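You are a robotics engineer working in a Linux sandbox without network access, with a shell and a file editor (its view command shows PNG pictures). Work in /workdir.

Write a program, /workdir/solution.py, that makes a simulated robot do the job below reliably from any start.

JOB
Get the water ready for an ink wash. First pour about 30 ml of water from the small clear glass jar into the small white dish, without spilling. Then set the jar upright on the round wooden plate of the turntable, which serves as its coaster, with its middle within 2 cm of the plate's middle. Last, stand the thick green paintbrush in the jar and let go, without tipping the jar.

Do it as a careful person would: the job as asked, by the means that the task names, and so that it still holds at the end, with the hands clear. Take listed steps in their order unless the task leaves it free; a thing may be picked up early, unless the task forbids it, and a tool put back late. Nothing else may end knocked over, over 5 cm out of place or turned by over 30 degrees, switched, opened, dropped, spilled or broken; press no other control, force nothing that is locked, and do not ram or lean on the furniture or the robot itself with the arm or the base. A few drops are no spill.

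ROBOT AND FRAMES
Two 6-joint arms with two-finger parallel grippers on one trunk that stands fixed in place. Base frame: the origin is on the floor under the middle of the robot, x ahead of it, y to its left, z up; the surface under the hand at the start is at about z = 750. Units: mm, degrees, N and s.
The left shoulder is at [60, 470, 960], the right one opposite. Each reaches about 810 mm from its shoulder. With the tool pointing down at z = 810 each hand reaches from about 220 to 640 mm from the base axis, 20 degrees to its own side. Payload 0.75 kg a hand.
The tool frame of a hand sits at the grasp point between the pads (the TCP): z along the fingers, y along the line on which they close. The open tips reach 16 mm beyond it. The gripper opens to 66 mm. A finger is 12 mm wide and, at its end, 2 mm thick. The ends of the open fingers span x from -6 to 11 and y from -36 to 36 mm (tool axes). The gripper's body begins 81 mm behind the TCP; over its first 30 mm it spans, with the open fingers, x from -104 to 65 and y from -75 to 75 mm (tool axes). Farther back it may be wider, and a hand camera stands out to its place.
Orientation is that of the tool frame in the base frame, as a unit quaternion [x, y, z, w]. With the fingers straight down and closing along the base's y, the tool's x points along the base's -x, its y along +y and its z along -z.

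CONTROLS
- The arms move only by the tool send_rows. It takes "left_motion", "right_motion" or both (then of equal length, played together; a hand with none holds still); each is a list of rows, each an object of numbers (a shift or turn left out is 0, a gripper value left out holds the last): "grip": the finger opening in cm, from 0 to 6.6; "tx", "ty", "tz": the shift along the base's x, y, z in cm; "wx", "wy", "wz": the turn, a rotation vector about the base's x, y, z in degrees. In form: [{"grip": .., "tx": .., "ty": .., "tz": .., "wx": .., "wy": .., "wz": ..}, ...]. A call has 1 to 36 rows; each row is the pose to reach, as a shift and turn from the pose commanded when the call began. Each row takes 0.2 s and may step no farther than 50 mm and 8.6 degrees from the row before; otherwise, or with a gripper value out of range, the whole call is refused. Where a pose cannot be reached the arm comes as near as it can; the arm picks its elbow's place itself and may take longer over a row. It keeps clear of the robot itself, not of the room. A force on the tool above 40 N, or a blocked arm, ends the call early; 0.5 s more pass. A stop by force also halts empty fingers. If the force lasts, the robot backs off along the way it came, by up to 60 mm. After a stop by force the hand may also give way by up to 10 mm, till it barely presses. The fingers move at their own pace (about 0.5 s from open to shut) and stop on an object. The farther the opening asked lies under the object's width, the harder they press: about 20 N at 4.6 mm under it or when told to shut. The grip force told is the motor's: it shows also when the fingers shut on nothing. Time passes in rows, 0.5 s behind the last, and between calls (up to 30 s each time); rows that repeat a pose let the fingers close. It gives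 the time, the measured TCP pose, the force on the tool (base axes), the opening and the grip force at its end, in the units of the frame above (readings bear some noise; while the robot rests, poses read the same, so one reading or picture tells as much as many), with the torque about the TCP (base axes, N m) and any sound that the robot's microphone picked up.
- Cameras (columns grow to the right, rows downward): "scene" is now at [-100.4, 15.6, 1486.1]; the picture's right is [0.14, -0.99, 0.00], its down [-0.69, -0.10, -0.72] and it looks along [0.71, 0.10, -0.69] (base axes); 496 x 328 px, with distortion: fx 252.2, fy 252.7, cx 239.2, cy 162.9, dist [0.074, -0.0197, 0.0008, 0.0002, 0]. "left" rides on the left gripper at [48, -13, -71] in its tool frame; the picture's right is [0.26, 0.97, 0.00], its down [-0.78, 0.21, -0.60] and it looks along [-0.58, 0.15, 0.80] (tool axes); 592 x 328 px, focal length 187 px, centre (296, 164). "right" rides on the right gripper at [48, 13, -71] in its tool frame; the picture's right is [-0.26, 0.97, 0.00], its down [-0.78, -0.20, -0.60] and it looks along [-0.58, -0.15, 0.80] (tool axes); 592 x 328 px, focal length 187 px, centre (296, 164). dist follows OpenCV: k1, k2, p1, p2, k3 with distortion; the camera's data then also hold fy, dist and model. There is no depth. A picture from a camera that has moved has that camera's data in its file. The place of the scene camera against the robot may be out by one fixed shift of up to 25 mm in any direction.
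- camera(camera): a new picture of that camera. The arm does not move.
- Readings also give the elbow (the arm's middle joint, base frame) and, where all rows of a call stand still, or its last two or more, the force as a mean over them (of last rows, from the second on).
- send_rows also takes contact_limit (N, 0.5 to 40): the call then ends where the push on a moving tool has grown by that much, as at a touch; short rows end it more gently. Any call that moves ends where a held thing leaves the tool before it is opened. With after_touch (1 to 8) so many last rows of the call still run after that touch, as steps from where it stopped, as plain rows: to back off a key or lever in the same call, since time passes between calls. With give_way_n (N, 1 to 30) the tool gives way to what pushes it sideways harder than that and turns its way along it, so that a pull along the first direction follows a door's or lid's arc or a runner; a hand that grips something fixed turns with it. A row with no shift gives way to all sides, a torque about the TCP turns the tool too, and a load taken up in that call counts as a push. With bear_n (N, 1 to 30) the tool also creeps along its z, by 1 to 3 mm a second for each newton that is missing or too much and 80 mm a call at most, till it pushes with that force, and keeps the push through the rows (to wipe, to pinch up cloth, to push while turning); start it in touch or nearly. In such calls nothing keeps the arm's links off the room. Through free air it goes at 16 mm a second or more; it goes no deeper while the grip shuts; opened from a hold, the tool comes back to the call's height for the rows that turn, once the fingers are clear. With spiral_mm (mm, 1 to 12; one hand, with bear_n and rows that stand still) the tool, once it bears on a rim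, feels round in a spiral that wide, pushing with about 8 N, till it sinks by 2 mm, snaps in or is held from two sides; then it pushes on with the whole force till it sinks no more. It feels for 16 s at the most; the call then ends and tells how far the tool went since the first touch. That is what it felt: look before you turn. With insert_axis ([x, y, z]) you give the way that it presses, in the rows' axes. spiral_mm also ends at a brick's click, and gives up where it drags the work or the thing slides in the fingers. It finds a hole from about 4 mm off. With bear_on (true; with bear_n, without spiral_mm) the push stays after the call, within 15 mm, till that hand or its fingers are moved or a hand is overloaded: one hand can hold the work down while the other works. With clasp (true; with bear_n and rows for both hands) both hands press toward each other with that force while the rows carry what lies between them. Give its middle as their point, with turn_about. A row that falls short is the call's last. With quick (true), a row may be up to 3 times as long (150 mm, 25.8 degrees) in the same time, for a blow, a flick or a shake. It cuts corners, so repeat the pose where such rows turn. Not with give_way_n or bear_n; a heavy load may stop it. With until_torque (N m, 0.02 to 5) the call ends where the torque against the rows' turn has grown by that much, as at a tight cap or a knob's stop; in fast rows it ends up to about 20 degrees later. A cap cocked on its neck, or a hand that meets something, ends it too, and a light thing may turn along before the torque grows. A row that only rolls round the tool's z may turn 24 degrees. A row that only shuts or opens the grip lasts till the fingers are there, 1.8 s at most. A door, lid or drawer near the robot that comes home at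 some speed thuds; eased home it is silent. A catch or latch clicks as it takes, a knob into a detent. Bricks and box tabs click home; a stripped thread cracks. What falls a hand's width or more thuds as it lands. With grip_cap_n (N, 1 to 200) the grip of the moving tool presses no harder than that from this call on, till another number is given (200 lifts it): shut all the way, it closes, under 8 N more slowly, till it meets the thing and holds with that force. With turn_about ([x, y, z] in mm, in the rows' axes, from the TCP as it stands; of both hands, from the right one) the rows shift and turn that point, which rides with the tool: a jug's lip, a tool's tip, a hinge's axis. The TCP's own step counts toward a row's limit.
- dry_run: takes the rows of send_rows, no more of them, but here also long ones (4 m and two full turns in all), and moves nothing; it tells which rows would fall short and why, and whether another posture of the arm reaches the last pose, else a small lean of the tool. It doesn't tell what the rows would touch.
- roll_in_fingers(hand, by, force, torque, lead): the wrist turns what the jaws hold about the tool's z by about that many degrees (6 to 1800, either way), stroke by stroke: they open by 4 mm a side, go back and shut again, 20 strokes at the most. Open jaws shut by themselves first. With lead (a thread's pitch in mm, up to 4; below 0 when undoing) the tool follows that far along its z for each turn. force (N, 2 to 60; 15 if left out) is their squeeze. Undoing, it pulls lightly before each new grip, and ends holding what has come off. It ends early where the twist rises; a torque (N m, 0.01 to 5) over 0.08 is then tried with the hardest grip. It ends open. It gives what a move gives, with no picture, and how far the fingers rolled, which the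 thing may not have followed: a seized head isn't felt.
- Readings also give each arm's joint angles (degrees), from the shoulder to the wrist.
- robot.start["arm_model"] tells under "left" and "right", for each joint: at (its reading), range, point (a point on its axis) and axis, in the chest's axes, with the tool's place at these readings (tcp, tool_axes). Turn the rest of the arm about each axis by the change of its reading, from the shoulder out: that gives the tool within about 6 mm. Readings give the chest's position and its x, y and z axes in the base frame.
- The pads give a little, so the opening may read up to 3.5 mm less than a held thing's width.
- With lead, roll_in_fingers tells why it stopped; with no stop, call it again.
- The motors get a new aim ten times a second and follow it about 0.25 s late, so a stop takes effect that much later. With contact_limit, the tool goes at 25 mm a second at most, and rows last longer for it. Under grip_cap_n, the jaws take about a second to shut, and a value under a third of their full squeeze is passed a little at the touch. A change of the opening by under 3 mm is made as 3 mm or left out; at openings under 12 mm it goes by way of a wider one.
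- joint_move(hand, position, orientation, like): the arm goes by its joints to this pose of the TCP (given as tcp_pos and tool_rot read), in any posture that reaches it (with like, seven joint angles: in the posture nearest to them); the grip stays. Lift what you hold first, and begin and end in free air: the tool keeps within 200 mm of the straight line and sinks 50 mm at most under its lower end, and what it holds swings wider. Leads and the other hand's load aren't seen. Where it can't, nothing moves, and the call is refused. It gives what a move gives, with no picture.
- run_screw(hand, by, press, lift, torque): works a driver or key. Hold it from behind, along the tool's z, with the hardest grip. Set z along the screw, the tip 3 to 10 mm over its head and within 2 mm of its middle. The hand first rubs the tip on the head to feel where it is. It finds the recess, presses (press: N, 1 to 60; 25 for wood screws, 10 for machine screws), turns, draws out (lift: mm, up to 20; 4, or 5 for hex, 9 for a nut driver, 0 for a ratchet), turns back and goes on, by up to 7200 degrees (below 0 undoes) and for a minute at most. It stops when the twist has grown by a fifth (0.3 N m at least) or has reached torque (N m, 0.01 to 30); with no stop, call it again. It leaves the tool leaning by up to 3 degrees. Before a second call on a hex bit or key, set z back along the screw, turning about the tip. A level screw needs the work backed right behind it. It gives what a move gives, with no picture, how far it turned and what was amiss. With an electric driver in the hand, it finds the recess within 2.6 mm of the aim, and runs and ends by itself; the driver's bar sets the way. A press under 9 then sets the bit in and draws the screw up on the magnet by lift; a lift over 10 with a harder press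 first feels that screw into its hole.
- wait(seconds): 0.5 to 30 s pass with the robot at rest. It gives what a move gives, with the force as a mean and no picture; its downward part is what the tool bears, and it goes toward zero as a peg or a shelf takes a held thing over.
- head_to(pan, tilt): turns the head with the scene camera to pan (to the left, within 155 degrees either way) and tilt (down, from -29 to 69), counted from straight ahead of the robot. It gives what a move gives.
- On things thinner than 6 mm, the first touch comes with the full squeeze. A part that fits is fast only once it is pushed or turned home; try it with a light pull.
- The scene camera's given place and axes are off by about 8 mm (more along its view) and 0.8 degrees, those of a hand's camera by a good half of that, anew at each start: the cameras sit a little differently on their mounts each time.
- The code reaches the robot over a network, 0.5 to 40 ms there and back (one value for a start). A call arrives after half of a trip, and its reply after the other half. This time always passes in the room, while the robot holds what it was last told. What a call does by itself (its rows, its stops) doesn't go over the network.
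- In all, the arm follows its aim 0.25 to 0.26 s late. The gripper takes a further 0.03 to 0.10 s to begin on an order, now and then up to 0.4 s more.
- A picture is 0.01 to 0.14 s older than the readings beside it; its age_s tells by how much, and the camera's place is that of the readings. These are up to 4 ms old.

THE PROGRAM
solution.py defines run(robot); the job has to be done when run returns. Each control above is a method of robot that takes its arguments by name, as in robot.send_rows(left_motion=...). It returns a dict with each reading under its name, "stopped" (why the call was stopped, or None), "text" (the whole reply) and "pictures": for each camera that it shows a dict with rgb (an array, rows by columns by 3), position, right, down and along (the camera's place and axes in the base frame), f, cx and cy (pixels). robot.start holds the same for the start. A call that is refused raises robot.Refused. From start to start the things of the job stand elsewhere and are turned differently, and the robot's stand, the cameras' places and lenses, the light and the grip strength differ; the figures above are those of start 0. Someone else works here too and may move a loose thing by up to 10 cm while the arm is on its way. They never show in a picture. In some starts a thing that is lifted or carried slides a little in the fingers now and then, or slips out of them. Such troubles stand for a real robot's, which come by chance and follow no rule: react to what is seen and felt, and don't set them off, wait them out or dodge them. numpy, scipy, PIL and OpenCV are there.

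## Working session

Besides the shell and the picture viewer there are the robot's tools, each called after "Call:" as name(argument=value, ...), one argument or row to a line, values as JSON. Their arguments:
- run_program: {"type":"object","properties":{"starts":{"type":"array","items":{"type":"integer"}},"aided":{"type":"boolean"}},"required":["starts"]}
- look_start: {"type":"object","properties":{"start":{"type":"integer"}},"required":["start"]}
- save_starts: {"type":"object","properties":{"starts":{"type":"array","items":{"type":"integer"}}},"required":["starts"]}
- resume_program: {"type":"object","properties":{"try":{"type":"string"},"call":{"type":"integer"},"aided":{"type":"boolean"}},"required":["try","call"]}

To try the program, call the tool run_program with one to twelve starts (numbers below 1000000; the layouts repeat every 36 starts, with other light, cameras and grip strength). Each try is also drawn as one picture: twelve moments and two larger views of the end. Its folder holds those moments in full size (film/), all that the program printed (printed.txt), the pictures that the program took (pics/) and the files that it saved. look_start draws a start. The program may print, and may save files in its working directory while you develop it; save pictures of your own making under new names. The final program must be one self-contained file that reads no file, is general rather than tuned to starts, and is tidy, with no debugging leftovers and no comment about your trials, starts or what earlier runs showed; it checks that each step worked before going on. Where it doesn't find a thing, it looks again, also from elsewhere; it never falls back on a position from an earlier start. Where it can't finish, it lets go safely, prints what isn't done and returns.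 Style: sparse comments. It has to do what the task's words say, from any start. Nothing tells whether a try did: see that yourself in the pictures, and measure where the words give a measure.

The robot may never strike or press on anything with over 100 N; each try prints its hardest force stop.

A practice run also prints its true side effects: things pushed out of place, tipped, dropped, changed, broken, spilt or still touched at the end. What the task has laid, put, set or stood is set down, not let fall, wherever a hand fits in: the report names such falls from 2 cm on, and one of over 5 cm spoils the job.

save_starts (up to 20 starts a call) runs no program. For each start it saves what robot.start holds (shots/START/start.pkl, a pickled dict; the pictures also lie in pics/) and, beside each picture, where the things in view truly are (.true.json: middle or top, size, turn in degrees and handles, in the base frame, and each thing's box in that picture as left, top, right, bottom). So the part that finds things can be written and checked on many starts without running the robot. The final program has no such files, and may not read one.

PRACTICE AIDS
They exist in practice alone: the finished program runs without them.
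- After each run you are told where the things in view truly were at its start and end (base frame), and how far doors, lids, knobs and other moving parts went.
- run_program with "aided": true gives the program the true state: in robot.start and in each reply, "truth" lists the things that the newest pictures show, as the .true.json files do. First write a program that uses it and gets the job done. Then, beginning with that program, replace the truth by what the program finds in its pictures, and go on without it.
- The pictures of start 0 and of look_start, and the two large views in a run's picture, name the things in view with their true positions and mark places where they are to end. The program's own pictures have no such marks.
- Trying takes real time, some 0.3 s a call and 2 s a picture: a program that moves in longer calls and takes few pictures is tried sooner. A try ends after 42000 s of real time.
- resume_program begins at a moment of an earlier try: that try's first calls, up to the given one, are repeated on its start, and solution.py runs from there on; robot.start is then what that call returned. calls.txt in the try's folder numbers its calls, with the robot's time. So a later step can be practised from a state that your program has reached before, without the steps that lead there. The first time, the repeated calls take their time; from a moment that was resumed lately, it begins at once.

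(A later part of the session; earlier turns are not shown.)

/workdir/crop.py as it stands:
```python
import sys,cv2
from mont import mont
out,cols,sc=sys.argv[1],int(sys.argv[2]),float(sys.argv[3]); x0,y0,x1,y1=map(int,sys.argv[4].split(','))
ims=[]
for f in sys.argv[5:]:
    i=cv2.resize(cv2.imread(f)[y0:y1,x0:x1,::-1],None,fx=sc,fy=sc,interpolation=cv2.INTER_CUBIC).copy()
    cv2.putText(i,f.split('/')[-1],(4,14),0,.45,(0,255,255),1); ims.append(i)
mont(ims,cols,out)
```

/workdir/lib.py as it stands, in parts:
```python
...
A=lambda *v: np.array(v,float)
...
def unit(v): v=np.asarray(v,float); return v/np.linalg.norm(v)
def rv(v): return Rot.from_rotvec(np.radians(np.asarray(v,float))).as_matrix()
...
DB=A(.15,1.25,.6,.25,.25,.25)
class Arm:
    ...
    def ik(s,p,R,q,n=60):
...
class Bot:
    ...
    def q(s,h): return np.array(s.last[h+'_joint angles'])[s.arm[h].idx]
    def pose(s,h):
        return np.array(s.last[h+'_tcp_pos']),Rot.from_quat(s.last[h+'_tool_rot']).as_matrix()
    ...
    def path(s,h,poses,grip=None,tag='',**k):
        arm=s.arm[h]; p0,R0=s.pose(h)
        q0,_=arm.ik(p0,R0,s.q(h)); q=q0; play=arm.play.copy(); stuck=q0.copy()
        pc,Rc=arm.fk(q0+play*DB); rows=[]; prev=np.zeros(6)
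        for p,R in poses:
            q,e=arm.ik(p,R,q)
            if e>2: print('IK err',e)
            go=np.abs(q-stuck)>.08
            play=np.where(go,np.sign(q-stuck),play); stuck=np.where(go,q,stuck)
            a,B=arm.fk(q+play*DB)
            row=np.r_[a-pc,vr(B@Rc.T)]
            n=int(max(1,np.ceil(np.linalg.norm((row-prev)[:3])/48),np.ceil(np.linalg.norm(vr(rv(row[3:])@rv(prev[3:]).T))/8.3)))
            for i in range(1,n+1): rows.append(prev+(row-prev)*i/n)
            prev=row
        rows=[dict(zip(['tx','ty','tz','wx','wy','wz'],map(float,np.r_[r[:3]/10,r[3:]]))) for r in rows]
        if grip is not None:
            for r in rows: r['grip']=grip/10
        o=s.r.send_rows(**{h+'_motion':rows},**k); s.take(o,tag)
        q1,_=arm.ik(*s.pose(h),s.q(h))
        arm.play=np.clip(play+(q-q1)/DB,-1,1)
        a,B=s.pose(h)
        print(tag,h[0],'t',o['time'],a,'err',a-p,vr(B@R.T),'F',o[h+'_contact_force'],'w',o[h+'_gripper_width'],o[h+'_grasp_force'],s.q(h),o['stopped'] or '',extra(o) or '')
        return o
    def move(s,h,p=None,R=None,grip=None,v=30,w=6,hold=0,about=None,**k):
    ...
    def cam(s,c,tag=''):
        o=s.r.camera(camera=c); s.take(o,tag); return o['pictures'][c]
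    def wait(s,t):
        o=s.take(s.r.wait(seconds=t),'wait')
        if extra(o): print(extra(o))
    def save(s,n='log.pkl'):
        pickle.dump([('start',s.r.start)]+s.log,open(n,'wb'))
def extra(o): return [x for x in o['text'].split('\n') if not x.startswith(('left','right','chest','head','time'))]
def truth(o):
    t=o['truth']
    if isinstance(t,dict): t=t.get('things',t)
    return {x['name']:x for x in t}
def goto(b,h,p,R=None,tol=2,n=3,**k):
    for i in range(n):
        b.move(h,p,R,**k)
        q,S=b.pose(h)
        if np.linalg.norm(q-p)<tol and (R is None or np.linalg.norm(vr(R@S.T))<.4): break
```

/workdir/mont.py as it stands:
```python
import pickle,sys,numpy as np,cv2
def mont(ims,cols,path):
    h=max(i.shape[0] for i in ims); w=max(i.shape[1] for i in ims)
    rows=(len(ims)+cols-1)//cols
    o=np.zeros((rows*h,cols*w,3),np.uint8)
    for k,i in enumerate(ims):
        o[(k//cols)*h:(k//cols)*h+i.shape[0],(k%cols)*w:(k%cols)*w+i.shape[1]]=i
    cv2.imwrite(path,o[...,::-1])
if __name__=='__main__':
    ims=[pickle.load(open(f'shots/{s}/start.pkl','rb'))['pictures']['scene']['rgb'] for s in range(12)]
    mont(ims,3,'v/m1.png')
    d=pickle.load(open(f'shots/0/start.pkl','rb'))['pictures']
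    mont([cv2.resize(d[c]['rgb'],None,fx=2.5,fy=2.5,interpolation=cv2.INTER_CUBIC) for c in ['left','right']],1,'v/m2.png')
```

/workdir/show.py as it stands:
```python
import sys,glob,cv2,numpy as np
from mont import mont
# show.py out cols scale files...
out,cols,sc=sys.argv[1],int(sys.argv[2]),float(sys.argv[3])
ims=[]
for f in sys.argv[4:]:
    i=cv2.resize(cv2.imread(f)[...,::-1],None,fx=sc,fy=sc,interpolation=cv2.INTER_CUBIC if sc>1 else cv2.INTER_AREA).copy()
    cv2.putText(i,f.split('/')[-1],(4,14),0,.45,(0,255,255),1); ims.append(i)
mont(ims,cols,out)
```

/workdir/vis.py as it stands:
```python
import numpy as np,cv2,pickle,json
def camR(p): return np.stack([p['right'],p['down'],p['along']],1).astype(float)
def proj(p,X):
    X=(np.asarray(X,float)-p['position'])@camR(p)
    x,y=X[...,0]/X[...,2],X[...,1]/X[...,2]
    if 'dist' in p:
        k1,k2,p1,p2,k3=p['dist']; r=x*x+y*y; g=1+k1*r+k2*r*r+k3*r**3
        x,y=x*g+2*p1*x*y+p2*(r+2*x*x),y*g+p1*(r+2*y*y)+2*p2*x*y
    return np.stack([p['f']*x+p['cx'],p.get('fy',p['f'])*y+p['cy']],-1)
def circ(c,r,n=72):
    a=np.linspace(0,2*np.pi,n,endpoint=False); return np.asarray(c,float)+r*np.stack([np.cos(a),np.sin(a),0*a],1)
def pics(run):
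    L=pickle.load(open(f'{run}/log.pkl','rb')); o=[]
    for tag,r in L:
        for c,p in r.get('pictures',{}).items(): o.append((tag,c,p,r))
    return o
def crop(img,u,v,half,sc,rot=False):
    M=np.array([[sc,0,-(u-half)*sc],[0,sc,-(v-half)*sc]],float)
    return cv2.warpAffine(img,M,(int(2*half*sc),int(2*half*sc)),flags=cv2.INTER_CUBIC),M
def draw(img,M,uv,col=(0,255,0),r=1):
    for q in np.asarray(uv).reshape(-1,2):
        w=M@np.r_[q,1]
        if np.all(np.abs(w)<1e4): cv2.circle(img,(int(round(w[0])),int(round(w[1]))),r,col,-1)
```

```bash
cd /workdir; ls runs; cut -c1-200 runs/007_start0/printed.txt | grep -v "^\['stops" | head -24; ls runs/007_start0/pics/*.png | xargs -n1 basename | tr '\n' ' '
```

```text
003_start0
004_start0
005_start0
006_start0
006_start1
007_start0
lip in tool [ -3.9  52.8 -12.3]
 l t 14.6 [421.8  91.3 924.4] err [ 1.8 -1.7  0.6] [-0.1  0.2  0.1] F [-0.2, -1.1, -12.3] w 5.3 20.1 [47.  22.4 88.  -2.3 48.2  5.1]  
rlook r t 16.7 [438.   86.3 846.4] err [ 38.  -23.7 -13.6] [ 1.9  4.8 -7.5] F [4.3, 8.9, 0.5] w 66.0 0.0 [55.9 46.4 74.2 -1.9  8.1  8.5] stopped in row 5 (right hand): the force on the tool passed its
th0 l t 18.7 [521.6 218.  876.2] err [ -1.9   1.3 -18.7] [0.9 1.9 0.2] F [-18.0, 6.6, -2.9] w 5.3 19.7 [ 20.9  31.1  84.2  25.9  54.  -32.3]  ['stops so far: 1, the hardest at 40 N']
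th40 l t 22.0 [531.1 226.  881.9] err [ -1.5  -0.4 -17.7] [0.7 1.5 0.1] F [-22.0, 3.4, 0.8] w 5.3 20.3 [  9.1  47.   69.   56.9  83.2 -39.4]  ['stops so far: 1, the hardest at 40 N']
  true tilt 41 lip along/side/height -3.4494041809132865 -8.190262454578084 61.1815096890773
th48 l t 23.3 [545.9 231.4 888.6] err [ -2.1  -0.5 -17.2] [ 0.3  1.9 -0. ] F [-24.8, 3.1, 0.8] w 5.3 20.4 [  7.1  53.4  59.8  62.1  91.2 -35.2]  ['stops so far: 1, the hardest at 40 N']
th48 l t 24.2 [543.2 231.3 885.9] err [ -4.8  -0.6 -19.9] [-0.1  2.8 -0.1] F [13.9, -2.4, -10.5] w 5.3 19.7 [  7.1  53.5  60.6  62.6  91.3 -35.3]  ['stops so far: 1, the hardest at 40 N']
  true tilt 50 lip along/side/height 1.4638694534733727 -1.7110721585398994 59.06736597575741
th50 l t 25.1 [554.7 234.3 907.7] err [ 2.  -0.1  4.7] [-0.1 -0.1  0.2] F [-5.5, 0.1, -9.6] w 5.3 19.9 [  6.4  53.4  56.8  63.7  92.9 -33.8]  ['stops so far: 1, the hardest at 40 N']
  true tilt 50 lip along/side/height 11.072593179069468 7.102124104176976 80.06736597575741
th52 l t 28.3 [554.4 236.  905.8] err [0.7 0.5 1.7] [-0.4 -0.3  0. ] F [-25.4, 2.0, -0.2] w 5.3 20.4 [  6.   54.7  56.   65.3  94.3 -33.8]  ['stops so far: 1, the hardest at 40 N']
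  true tilt 52 lip along/side/height 9.886568095005464 5.641179690754378 77.23679305973405
th54 l t 31.2 [555.5 236.1 907.5] err [ 0.8 -0.5  2.2] [-0.  -0.5  0.2] F [-19.9, 1.2, 0.8] w 5.3 19.3 [  5.8  55.4  55.3  66.5  95.1 -33.1]  ['stops so far: 1, the hardest at 40 N']
  true tilt 54 lip along/side/height 9.271960014133763 6.324122115284019 77.40105826399531
th55 l t 34.2 [554.7 237.4 905.6] err [-0.6  0.2 -0.2] [ 0.1 -0.  -0. ] F [-2.2, 0.5, 0.8] w 5.3 20.0 [  5.6  56.3  54.5  67.   96.2 -32.3]  ['stops so far: 1, the hardest at 40 N']
  true tilt 55 lip along/side/height 9.353376330231953 4.910707484043141 75.48195391506522
th56 l t 36.9 [555.8 237.6 907.2] err [ 0.  -0.1  0.9] [ 0.  -0.3  0.3] F [-23.8, 1.4, 1.3] w 5.3 19.8 [  5.5  56.4  54.6  67.9  96.3 -32.3]  ['stops so far: 1, the hardest at 40 N']
  true tilt 56 lip along/side/height 8.640744913698153 5.593649908572702 76.5623981486167
th57 l t 39.9 [555.4 238.4 906.4] err [-0.9  0.1 -0.4] [ 0.2  0.2 -0.1] F [-27.6, 2.2, 1.0] w 5.3 20.2 [  5.4  57.3  53.6  68.5  97.4 -31.5]  ['stops so far: 1, the hardest at 40 N']
  true tilt 57 lip along/side/height 8.690064307840842 4.1802352773319065 74.64267107024386
th58 l t 42.6 [556.7 238.3 906.4] err [-0.2 -0.6 -0.9] [-0.   0.2 -0.3] F [-27.6, 1.8, -0.2] w 5.3 19.7 [  5.3  58.3  52.3  69.3  98.3 -30.8]  ['stops so far: 1, the hardest at 40 N']
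  true tilt 58 lip along/side/height 8.628272414270441 5.593649908572735 74.72305283772471
th59 l t 45.4 [556.9 239.3 906.8] err [-0.6 -0.2 -1. ] [0.1 0.4 0.1] F [3.2, -0.7, 1.1] w 5.3 20.0 [  5.1  58.5  52.4  70.1  98.6 -30.4]  ['stops so far: 1, the hardest at 40 N']
019_right.png 024_left.png 026_left.png 030_left.png 032_left.png 035_left.png 039_left.png 040_right.png 043_left.png 044_right.png 048_left.png 049_right.png 052_left.png 053_right.png 057_left.png 058_right.png 061_left.png 062_right.png 066_left.png 067_right.png 070_left.png 071_right.png 075_left.png 079_left.png 
```

```bash
cd /workdir; P=runs/007_start0/pics; python3 crop.py v/a.png 4 1.4 270,0,592,328 $(ls $P/*left.png | tail -12); python3 show.py v/b.png 3 1 $P/*right.png
```

```text
(no output)
```

View /workdir/v/a.png

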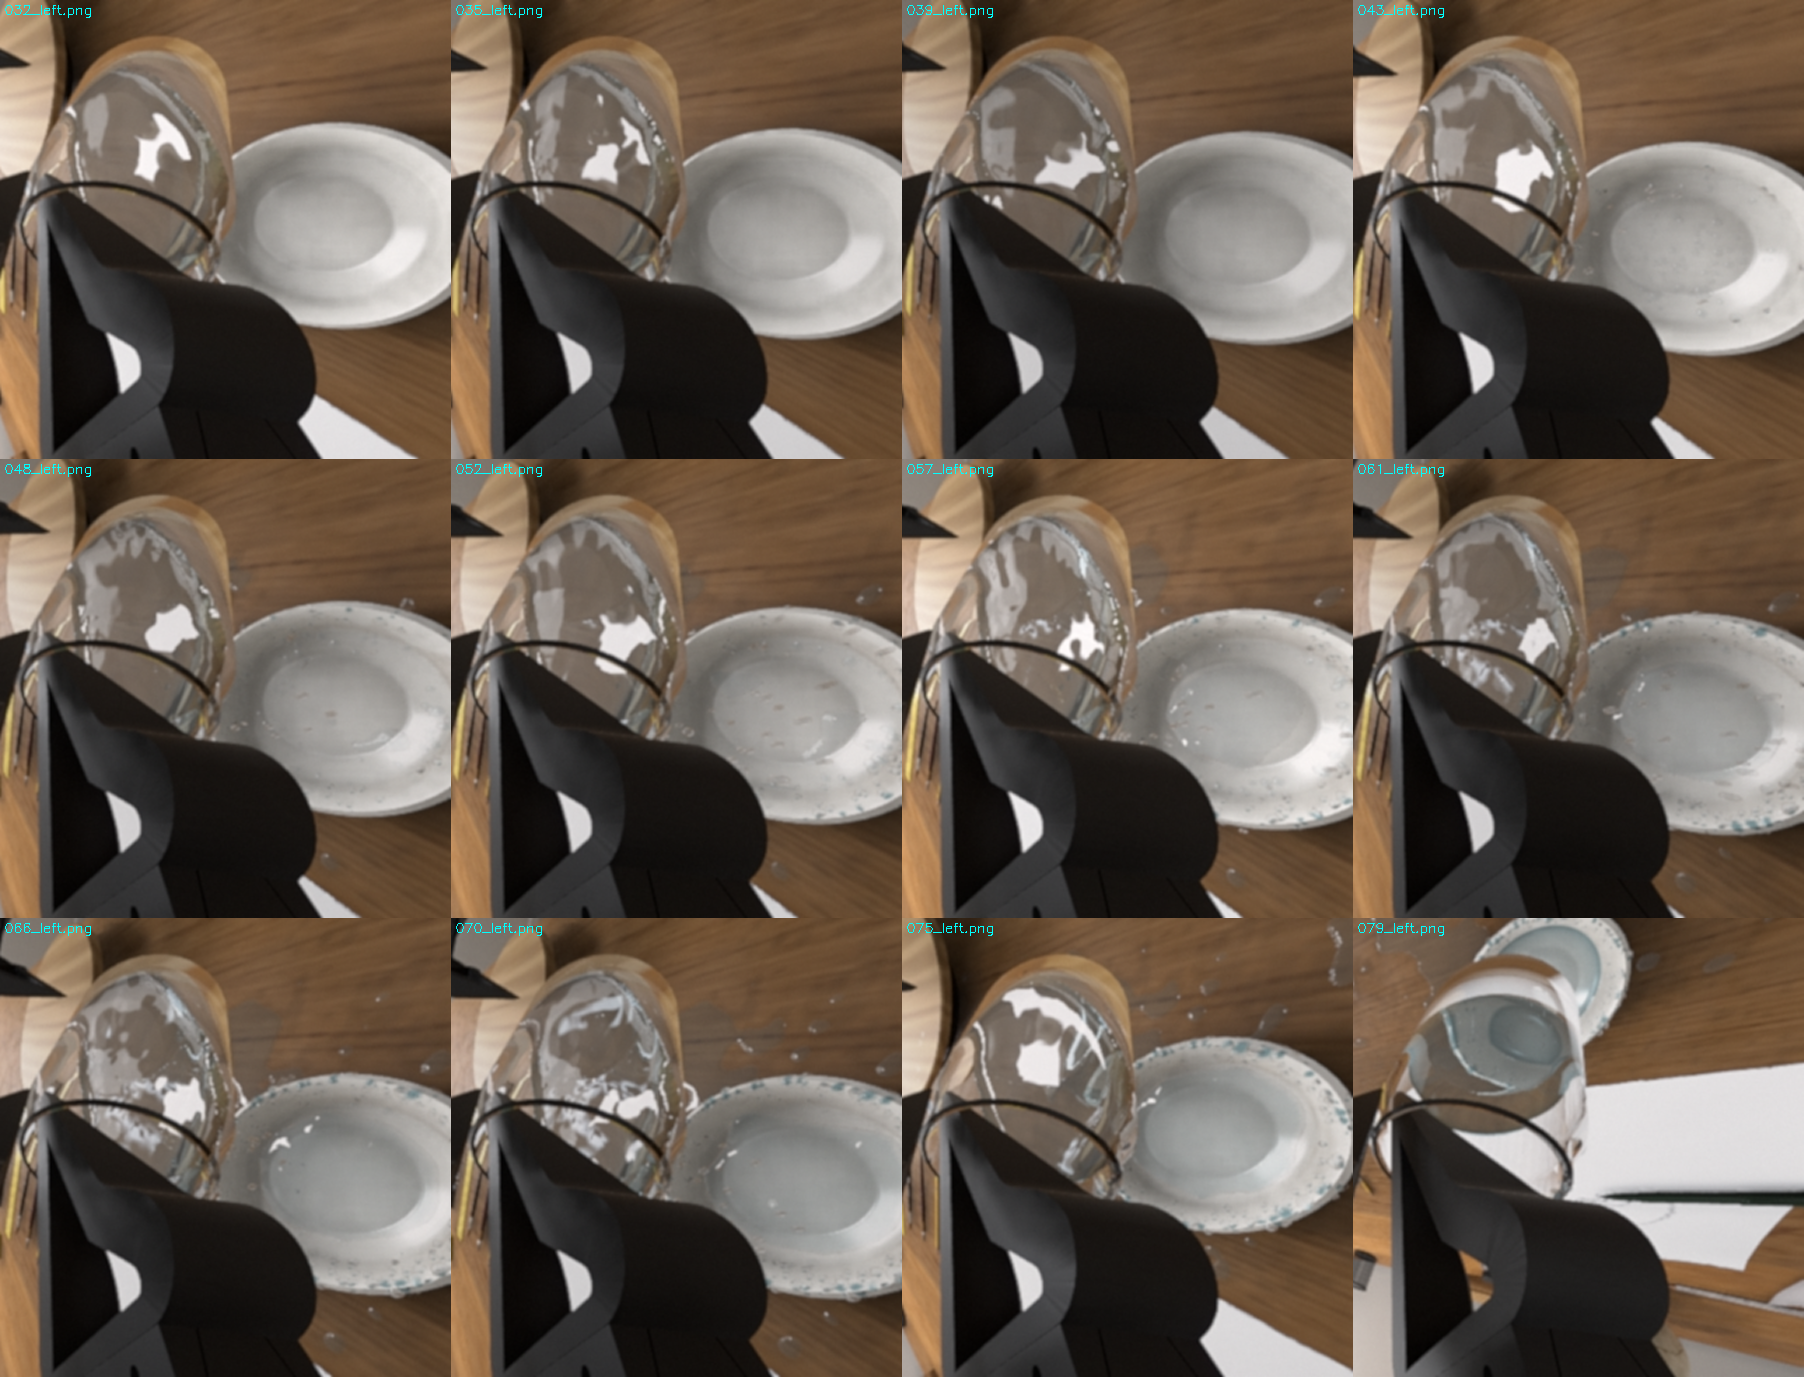

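View /workdir/v/b.png

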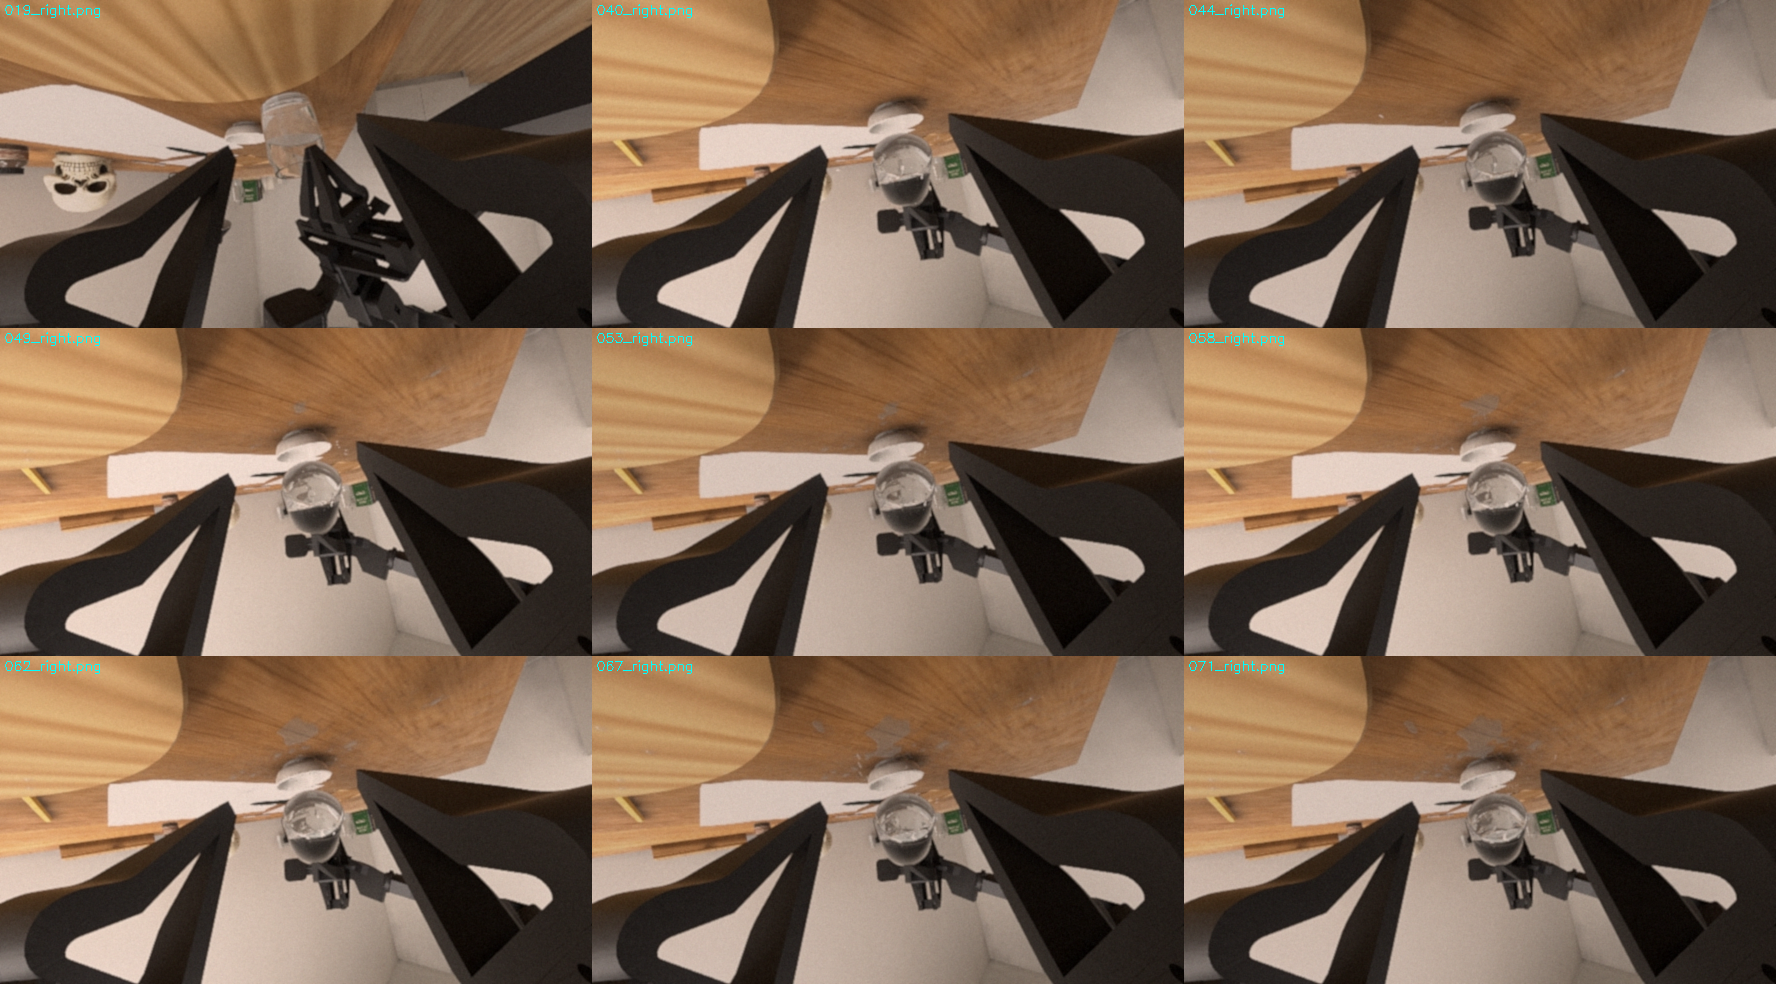

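```bash
cd /workdir; python3 - <<'E'
s=open('lib.py').read()
s=s.replace("""        q1,_=arm.ik(*s.pose(h),s.q(h))
        arm.play=np.clip(play+(q-q1)/DB,-1,1)
""","""        arm.play=play
        if o['stopped']:
            for x in s.arm.values(): x.play=np.zeros(6)
""").replace("'head','time')","'head','time','stops so')")
open('lib.py','w').write(s)
E
cat > ex5.py <<'E'
def run(robot):
    b=Bot(robot); b.arm['left'].play=A(0,-1,-1,0,1,0)
    dish=A(560,257,779)
    try:
        p,R=b.pose('left')
        d=unit([446-60,110-470,0]); l=np.cross(Z,d)
        up=rv(d*15)@Z
        lip=A(444,120,822)+44*up+29*(rv(d*15)@l)
        off=R.T@(lip-p); print('lip in tool',off)
        goto(b,'left',p+Z*65,R,n=1,v=15)
        d2=unit([dish[0]-60,dish[1]-470,0]); l2=np.cross(Z,d2)
        Y=rv(Z*np.degrees(np.arcsin(np.cross(d,d2)[2])))
        corr=np.zeros(3)
        def at(th,h,x,**k):
            S=rv(-d2*(th+15))@Y@R
            goto(b,'left',dish+Z*h+l2*x-S@off+corr,S,about=off,tag=f'th{th}',**k)
        def look():
            b.cam('left'); j=truth(b.last)['water jar']; t=np.radians(j['tilt'])
            lip=np.array(j['centre'])+(44*np.sin(t)+29*np.cos(t))*l2+Z*(44*np.cos(t)-29*np.sin(t))
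            e=lip-np.array(truth(b.last)['mixing dish']['centre'])-Z*14
            print('  true tilt',j['tilt'],'lip along/side/height',A(e@l2,e@d2,e[2])); p,S=b.pose('left'); return p+S@off-lip
        at(0,115,0,v=20,w=3,n=1); b.cam('left','before')
        at(40,85,0,v=20,w=3,n=1)
        corr=look()
        at(47,62,0,v=10,w=2,n=1)
        corr=look()
        print('STATE',repr(dict(R=(Y@R).tolist(),off=off.tolist(),corr=corr.tolist(),play=b.arm['left'].play.tolist())))
    finally:
        b.save()
E
cat model0.py lib.py ex5.py > solution.py
```

```text
(no output)
```

Call:
resume_program(
  try="runs/004_start0",
  call=15,
  aided=true,
)

```text
start 0: the program ran to its end; ended at 22 s after 7 calls; force stops 0; side effects: water jar tipped; water jar is still touched; picture: runs/008_start0/film.png
truly, at the start (base frame, mm): water jar middle [446.0, 110.0, 794.0], turned -104.0 degrees; mixing dish middle [560.0, 257.0, 765.0], turned -76.0 degrees; turntable top [470.0, -50.0, 795.0], turned -90.0 degrees; ink brush middle [470.0, -200.0, 756.0], turned -90.0 degrees; turntable plate middle [470.0, -50.0, 788.0], turned to -0.0 degrees (shut 0.0, open 360.0)
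truly, at the end (base frame, mm): water jar middle [535.0, 209.0, 831.0], turned -75.0 degrees; mixing dish middle [560.0, 257.0, 765.0], turned -76.0 degrees; ink brush middle [470.0, -200.0, 756.0], turned -90.0 degrees; turntable plate middle [470.0, -50.0, 788.0], turned to -0.0 degrees (shut 0.0, open 360.0); model turntable middle [470.0, -50.0, 765.0], turned -90.0 degrees; drawing sheet middle [800.0, 246.0, 750.0], its own corners [[652.0, 451.0, 750.0], [650.0, 40.0, 758.0], [948.0, 40.0, 754.0], [948.0, 460.0, 754.0]], 100% lying open; drawing pen middle [797.0, 375.0, 756.0], turned -173.0 degrees; graphite pencil middle [766.0, -23.0, 754.0], turned -2.0 degrees; pen cap middle [790.0, 434.0, 758.0], turned -173.0 degrees; dip pen middle [765.0, -77.0, 754.0], turned 95.0 degrees; ink brush middle [775.0, -134.0, 754.0], turned -95.0 degrees; ruler middle [760.0, -205.0, 751.0], turned 2.0 degrees
truly, parts that move: turntable plate turns from 0 (shut) to 360 (open) degrees: -0 at the start, -0 to -0 on the way, -0 at the end
lip in tool [ -3.9  52.8 -12.3]
 l t 14.6 [421.7  91.3 924. ] err [ 1.7 -1.7  0.2] [-0.1  0.2  0.1] F [-0.3, -1.1, -12.2] w 5.3 20.1 [47.  22.4 88.  -2.3 48.1  5.1]  
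th0 l t 16.9 [538.5 206.9 894.6] err [-1.   0.2 -0.3] [0.3 0.2 0.3] F [-17.6, 6.9, -2.7] w 5.3 19.6 [24.1 28.5 85.2 18.2 45.5 -6.5]  
th40 l t 20.3 [546.3 219.1 900.5] err [1.6 0.2 0.9] [ 0.1 -0.1  1.6] F [-12.1, 1.5, 0.3] w 5.3 19.7 [ 10.   36.3  85.6  67.   62.4 -36.9]  
  true tilt 40 lip along/side/height [-2.1 -3.7 81.1]
th47 l t 21.8 [549.1 224.5 885.2] err [-2.2  0.1 -1.1] [-0.   0.3  0.2] F [-17.6, 1.6, 1.8] w 5.3 20.3 [  7.8  41.6  83.4  72.5  68.3 -40.6]  
  true tilt 47 lip along/side/height [-2.  -4.2 60.8]
STATE {'R': [[-0.853546821319657, 0.39306380146326836, 0.34199221013694725], [0.36751056150563866, 0.9194877921356368, -0.13956427657298914], [-0.36931532732465855, 0.0065611045393315776, -0.929280980602909]], 'off': [-3.885306951119138, 52.82265283862257, -12.294462651706688], 'corr': [6.896978348163316, 1.5627660815248419, 4.947088043894496], 'play': [-1.0, 1.0, -1.0, 1.0, 1.0, -1.0]}
```

```bash
cd /workdir; tail -3 runs/008_start0/calls.txt
```

```text
20 20.3 s camera
21 21.8 s send_rows
22 21.8 s camera
```

```bash
cd /workdir; cat > ex6.py <<'E'
ST={'R': [[-0.853546821319657, 0.39306380146326836, 0.34199221013694725], [0.36751056150563866, 0.9194877921356368, -0.13956427657298914], [-0.36931532732465855, 0.0065611045393315776, -0.929280980602909]], 'off': [-3.885306951119138, 52.82265283862257, -12.294462651706688], 'corr': [6.896978348163316, 1.5627660815248419, 4.947088043894496], 'play': [-1.0, 1.0, -1.0, 1.0, 1.0, -1.0]}
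def run(robot):
    b=Bot(robot); b.arm['left'].play=np.array(ST['play'])
    dish=A(560,257,779); R=np.array(ST['R']); off=np.array(ST['off']); corr=np.array(ST['corr'])
    d2=unit([dish[0]-60,dish[1]-470,0]); l2=np.cross(Z,d2)
    def P(th,x,gap):
        S=rv(-d2*(th+15))@R; t=np.radians(min(th,62))
        h=min((45+x)/np.tan(t)+6/np.sin(t),88*np.cos(t)+6*np.sin(t))+gap
        return dish+Z*h+l2*x-S@off+corr,S
    def look(c='left'):
        b.cam(c); j=truth(b.last)['water jar']; t=np.radians(j['tilt'])
        lip=np.array(j['centre'])+(44*np.sin(t)+29*np.cos(t))*l2+Z*(44*np.cos(t)-29*np.sin(t))
        e=lip-np.array(truth(b.last)['mixing dish']['centre'])-Z*14
        print('  true tilt',j['tilt'],'lip along/side/height',A(e@l2,e@d2,e[2]))
    def seq(ths,x,gap,**k): b.path('left',[P(t,x,gap) for t in ths],tag=str(ths[-1]),**k)
    try:
        VARIANT(b,seq,look)
        S=rv(-d2*15)@R
        b.move('left',dish+Z*110-l2*60-S@off+corr,S,about=off,v=15,w=3); b.wait(3); b.cam('left','after')
    finally:
        b.save()
E
cat > var.py <<'E'
def VARIANT(b,seq,look):
    seq([48,49,50,51,52],0,3); look()
    seq(list(np.arange(52.25,56.1,.25)),0,3); look()
    seq(list(np.arange(56.25,61.1,.25)),0,3); look()
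    b.wait(2); look()
    seq([58,54,50,46],0,6); look()
E
cat model0.py lib.py ex6.py var.py > solution.py
```

```text
(no output)
```

Call:
resume_program(
  try="runs/008_start0",
  call=22,
  aided=true,
)

```text
start 0: the program ran to its end; ended at 43 s after 13 calls; force stops 0; side effects: spilled 4 ml or g; water jar is still touched; something was spilt; picture: runs/009_start0/film.png
truly, at the start (base frame, mm): water jar middle [446.0, 110.0, 794.0], turned -104.0 degrees; mixing dish middle [560.0, 257.0, 765.0], turned -76.0 degrees; turntable top [470.0, -50.0, 795.0], turned -90.0 degrees; ink brush middle [470.0, -200.0, 756.0], turned -90.0 degrees; turntable plate middle [470.0, -50.0, 788.0], turned to -0.0 degrees (shut 0.0, open 360.0)
truly, at the end (base frame, mm): water jar middle [533.0, 177.0, 853.0], turned -87.0 degrees; mixing dish middle [560.0, 257.0, 765.0], turned -76.0 degrees; ink brush middle [470.0, -200.0, 756.0], turned -90.0 degrees; turntable plate middle [470.0, -50.0, 788.0], turned to -0.0 degrees (shut 0.0, open 360.0); graphite pencil middle [766.0, -23.0, 754.0], turned -2.0 degrees; drawing sheet middle [800.0, 246.0, 750.0], its own corners [[652.0, 451.0, 750.0], [650.0, 40.0, 758.0], [948.0, 40.0, 754.0], [948.0, 460.0, 754.0]], 100% lying open; dip pen middle [765.0, -77.0, 754.0], turned 95.0 degrees; drawing pen middle [797.0, 375.0, 756.0], turned -173.0 degrees; ink brush middle [775.0, -134.0, 754.0], turned -95.0 degrees; ruler middle [760.0, -205.0, 751.0], turned 2.0 degrees; pen cap middle [790.0, 434.0, 758.0], turned -173.0 degrees
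truly, parts that move: turntable plate turns from 0 (shut) to 360 (open) degrees: -0 at the start, -0 to -0 on the way, -0 at the end
52 l t 23.3 [554.3 227.6 872.5] err [-0.6 -0.5 -0.6] [ 0.   0.1 -0.1] F [-18.0, 1.6, 2.1] w 5.3 20.3 [  6.5  45.9  80.9  76.   72.1 -42.4]  
  true tilt 52 lip along/side/height [-1.2 -1.  44.2]
56.0 l t 27.1 [556.3 230.9 871. ] err [ 0.2 -0.   0.9] [-0.3 -0.2  0.2] F [-16.9, 0.6, 2.1] w 5.3 20.8 [  5.6  47.9  80.1  79.2  74.9 -43.4]  
  true tilt 56 lip along/side/height [-0.6 -0.1 41.6]
61.0 l t 31.6 [557.8 234.4 867.2] err [ 0.1 -0.3  0.5] [-0.   0.2  0.1] F [-17.8, 1.5, 4.9] w 5.3 20.1 [  4.7  50.8  78.6  82.1  78.6 -43.4]  
  true tilt 61 lip along/side/height [-1.2 -1.  34. ]
  true tilt 61 lip along/side/height [-0.8 -0.1 34. ]
46 l t 35.5 [552.3 224.8 878.1] err [-0.8  0.7 -3.4] [ 0.1  0.7 -0.4] F [20.5, -1.7, -11.6] w 5.3 20.0 [  7.9  42.8  81.7  71.   68.4 -39.9]  
  true tilt 46 lip along/side/height [ 0.9 -2.2 54.7]
 l t 39.2 [524.2 152.9 896. ] err [ 1.3 -0.1  1.2] [ 0.5  0.4 -1.7] F [1.0, 0.0, -13.1] w 5.3 19.9 [30.3 31.  80.5 15.6 46.8 -0.3]
```

```bash
cd /workdir; cat > var.py <<'E'
def VARIANT(b,seq,look):
    seq([48,49,50,51,52],0,3); look()
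    seq([58,64,65,65,65,58,50,46],0,3); look()
E
cat model0.py lib.py ex6.py var.py > solution.py
```

```text
(no output)
```

Call:
resume_program(
  try="runs/008_start0",
  call=22,
  aided=true,
)

```text
start 0: the program ran to its end; ended at 33 s after 7 calls; force stops 0; side effects: water jar is still touched; picture: runs/010_start0/film.png
truly, at the start (base frame, mm): water jar middle [446.0, 110.0, 794.0], turned -104.0 degrees; mixing dish middle [560.0, 257.0, 765.0], turned -76.0 degrees; turntable top [470.0, -50.0, 795.0], turned -90.0 degrees; ink brush middle [470.0, -200.0, 756.0], turned -90.0 degrees; turntable plate middle [470.0, -50.0, 788.0], turned to -0.0 degrees (shut 0.0, open 360.0)
truly, at the end (base frame, mm): water jar middle [535.0, 177.0, 852.0], turned -87.0 degrees; mixing dish middle [560.0, 257.0, 765.0], turned -76.0 degrees; ink brush middle [470.0, -200.0, 756.0], turned -90.0 degrees; turntable plate middle [470.0, -50.0, 788.0], turned to -0.0 degrees (shut 0.0, open 360.0); graphite pencil middle [766.0, -23.0, 754.0], turned -2.0 degrees; drawing sheet middle [800.0, 246.0, 750.0], its own corners [[652.0, 451.0, 750.0], [650.0, 40.0, 758.0], [948.0, 40.0, 754.0], [948.0, 460.0, 754.0]], 100% lying open; dip pen middle [765.0, -77.0, 754.0], turned 95.0 degrees; drawing pen middle [797.0, 375.0, 756.0], turned -173.0 degrees; ink brush middle [775.0, -134.0, 754.0], turned -95.0 degrees; ruler middle [760.0, -205.0, 751.0], turned 2.0 degrees; pen cap middle [790.0, 434.0, 758.0], turned -173.0 degrees
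truly, parts that move: turntable plate turns from 0 (shut) to 360 (open) degrees: -0 at the start, -0 to -0 on the way, -0 at the end
52 l t 23.3 [555.2 227.4 872.5] err [ 0.3 -0.7 -0.6] [ 0.  -0.1 -0.2] F [-18.6, 0.8, 2.7] w 5.3 20.1 [  6.5  46.1  80.6  76.   72.1 -42.3]  
  true tilt 52 lip along/side/height [-0.8 -0.1 44.2]
46 l t 25.4 [551.1 224.1 876.5] err [-2.  0. -2.] [-0.3  0.9  0. ] F [19.8, -2.1, -12.0] w 5.3 19.7 [  7.9  42.8  82.4  71.9  68.1 -40.6]  
  true tilt 47 lip along/side/height [-1.2 -2.3 51.8]
 l t 29.2 [526.1 154.2 895.5] err [3.2 1.2 0.7] [ 0.5  0.1 -1.6] F [-0.4, 0.6, -11.1] w 5.3 20.0 [30.2 31.1 80.4 15.4 46.5 -0.3]
```

```bash
cd /workdir; python3 crop.py v/a.png 4 1.4 270,0,592,328 $(ls runs/009*/pics/*left.png | tail -6) $(ls runs/010*/pics/*left.png | tail -3)
```

```text
(no output)
```

View /workdir/v/a.png

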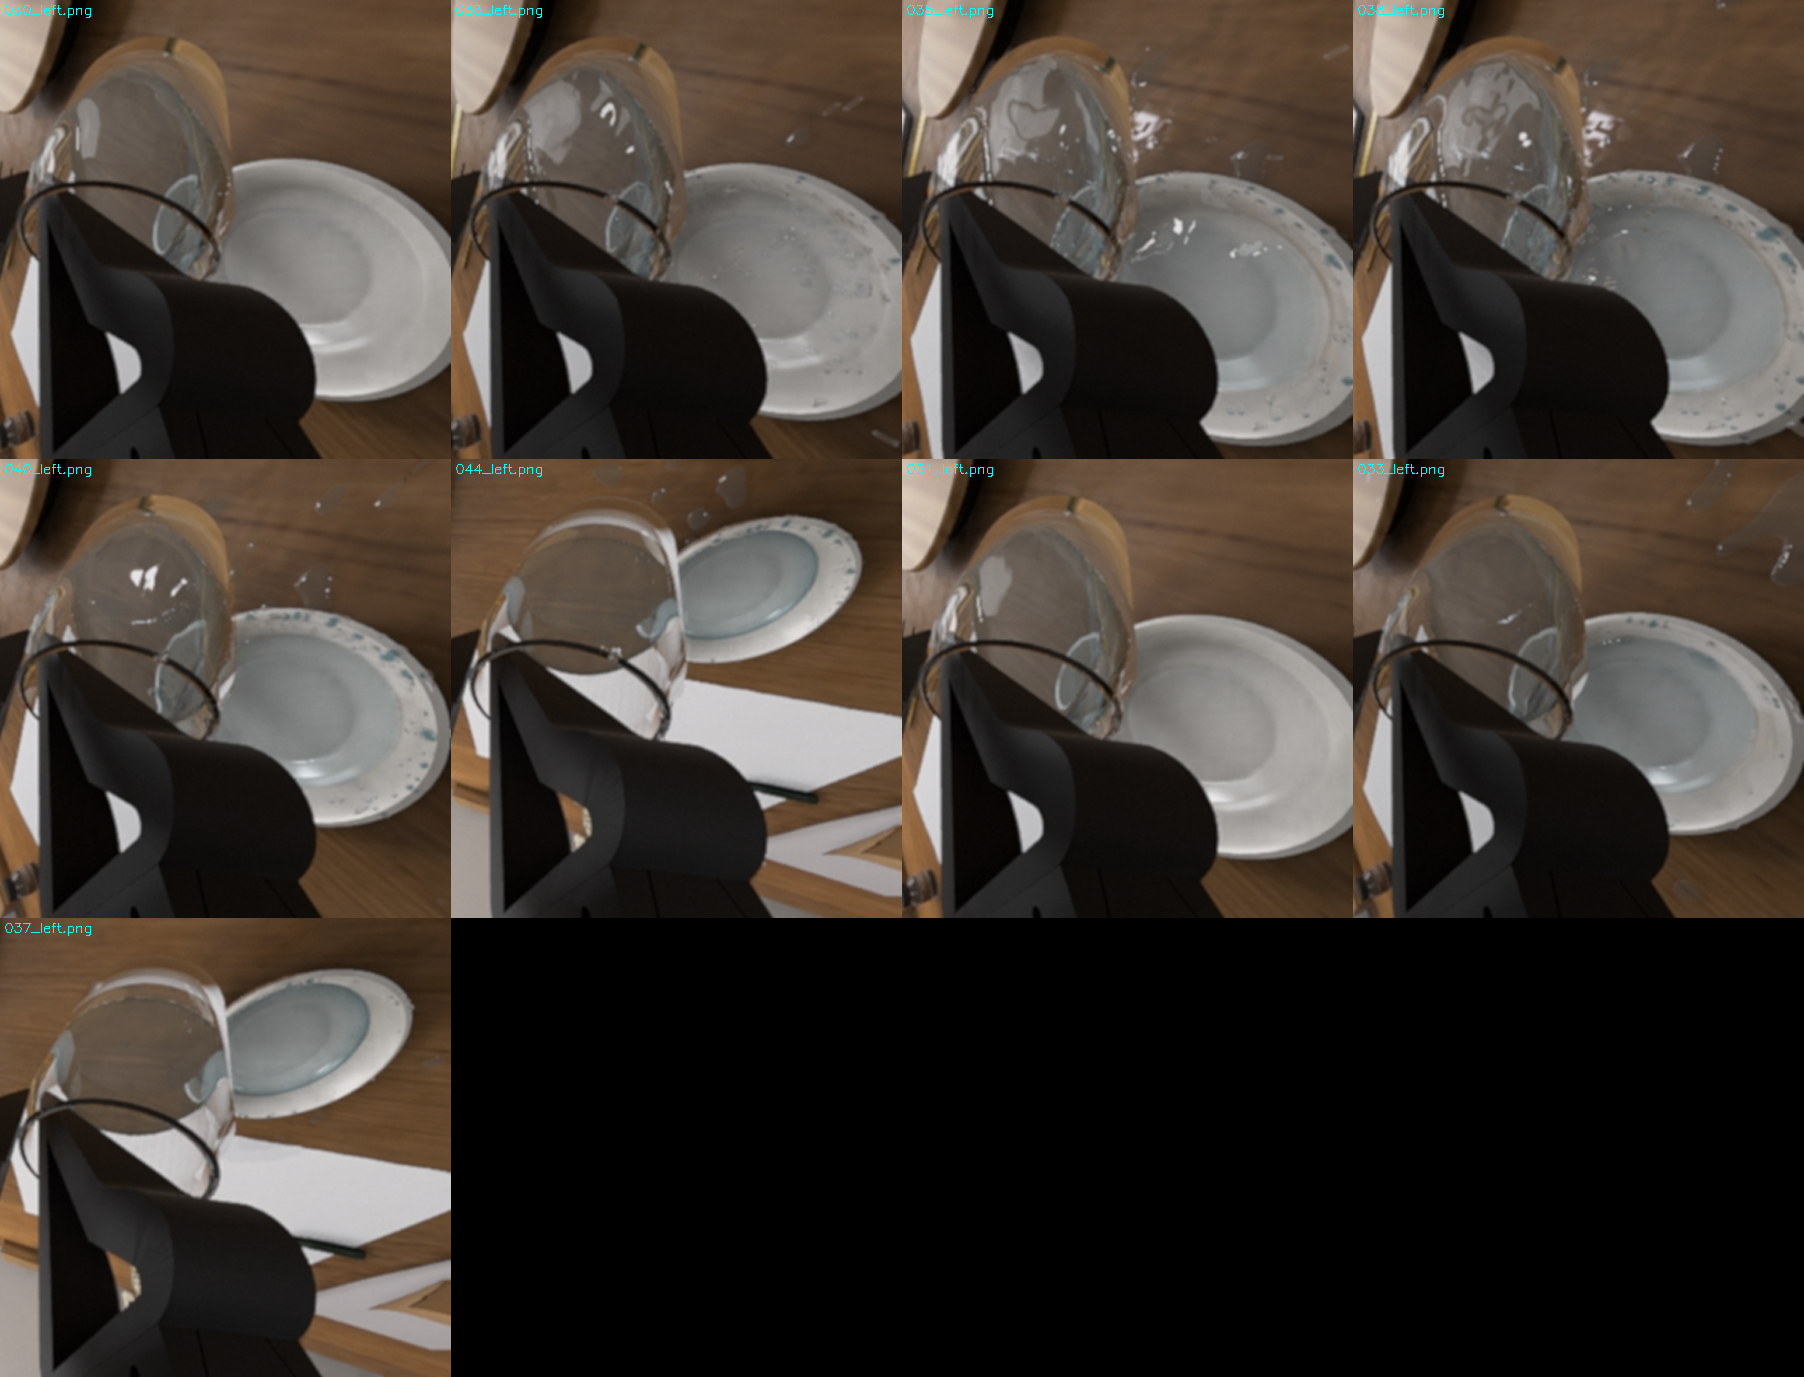

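```bash
cd /workdir; cat > t4.py <<'E'
from vis import *
from mont import mont
P=[x for x in pics('runs/004_start0') if x[1]=='left']
ims=[]
for tag,c,p,r in [P[1],P[2],P[4]]:
    print(r['left_gripper_width'])
    im=(255*(p['rgb']/255.)**.5).astype(np.uint8)
    im=cv2.resize(im,None,fx=3,fy=3,interpolation=cv2.INTER_CUBIC)
    for x in range(0,592,20): cv2.line(im,(x*3+1,0),(x*3+1,8),(255,0,0)); cv2.putText(im,str(x),(x*3-8,20+270),0,.4,(255,0,0)); 
    for y in range(0,328,20): cv2.putText(im,str(y),(0,y*3+5),0,.4,(255,0,0))
    for x in range(0,592,20):
        for y in range(0,328,20): im[y*3:y*3+3,x*3:x*3+3]=(0,255,0)
    ims.append(im[270:])
mont(ims,1,'v/a.png')
E
python3 t4.py
```

```text
Traceback (most recent call last):
  File "/workdir/t4.py", line 6, in <module>
    print(r['left_gripper_width'])
          ~^^^^^^^^^^^^^^^^^^^^^^
KeyError: 'left_gripper_width'
```

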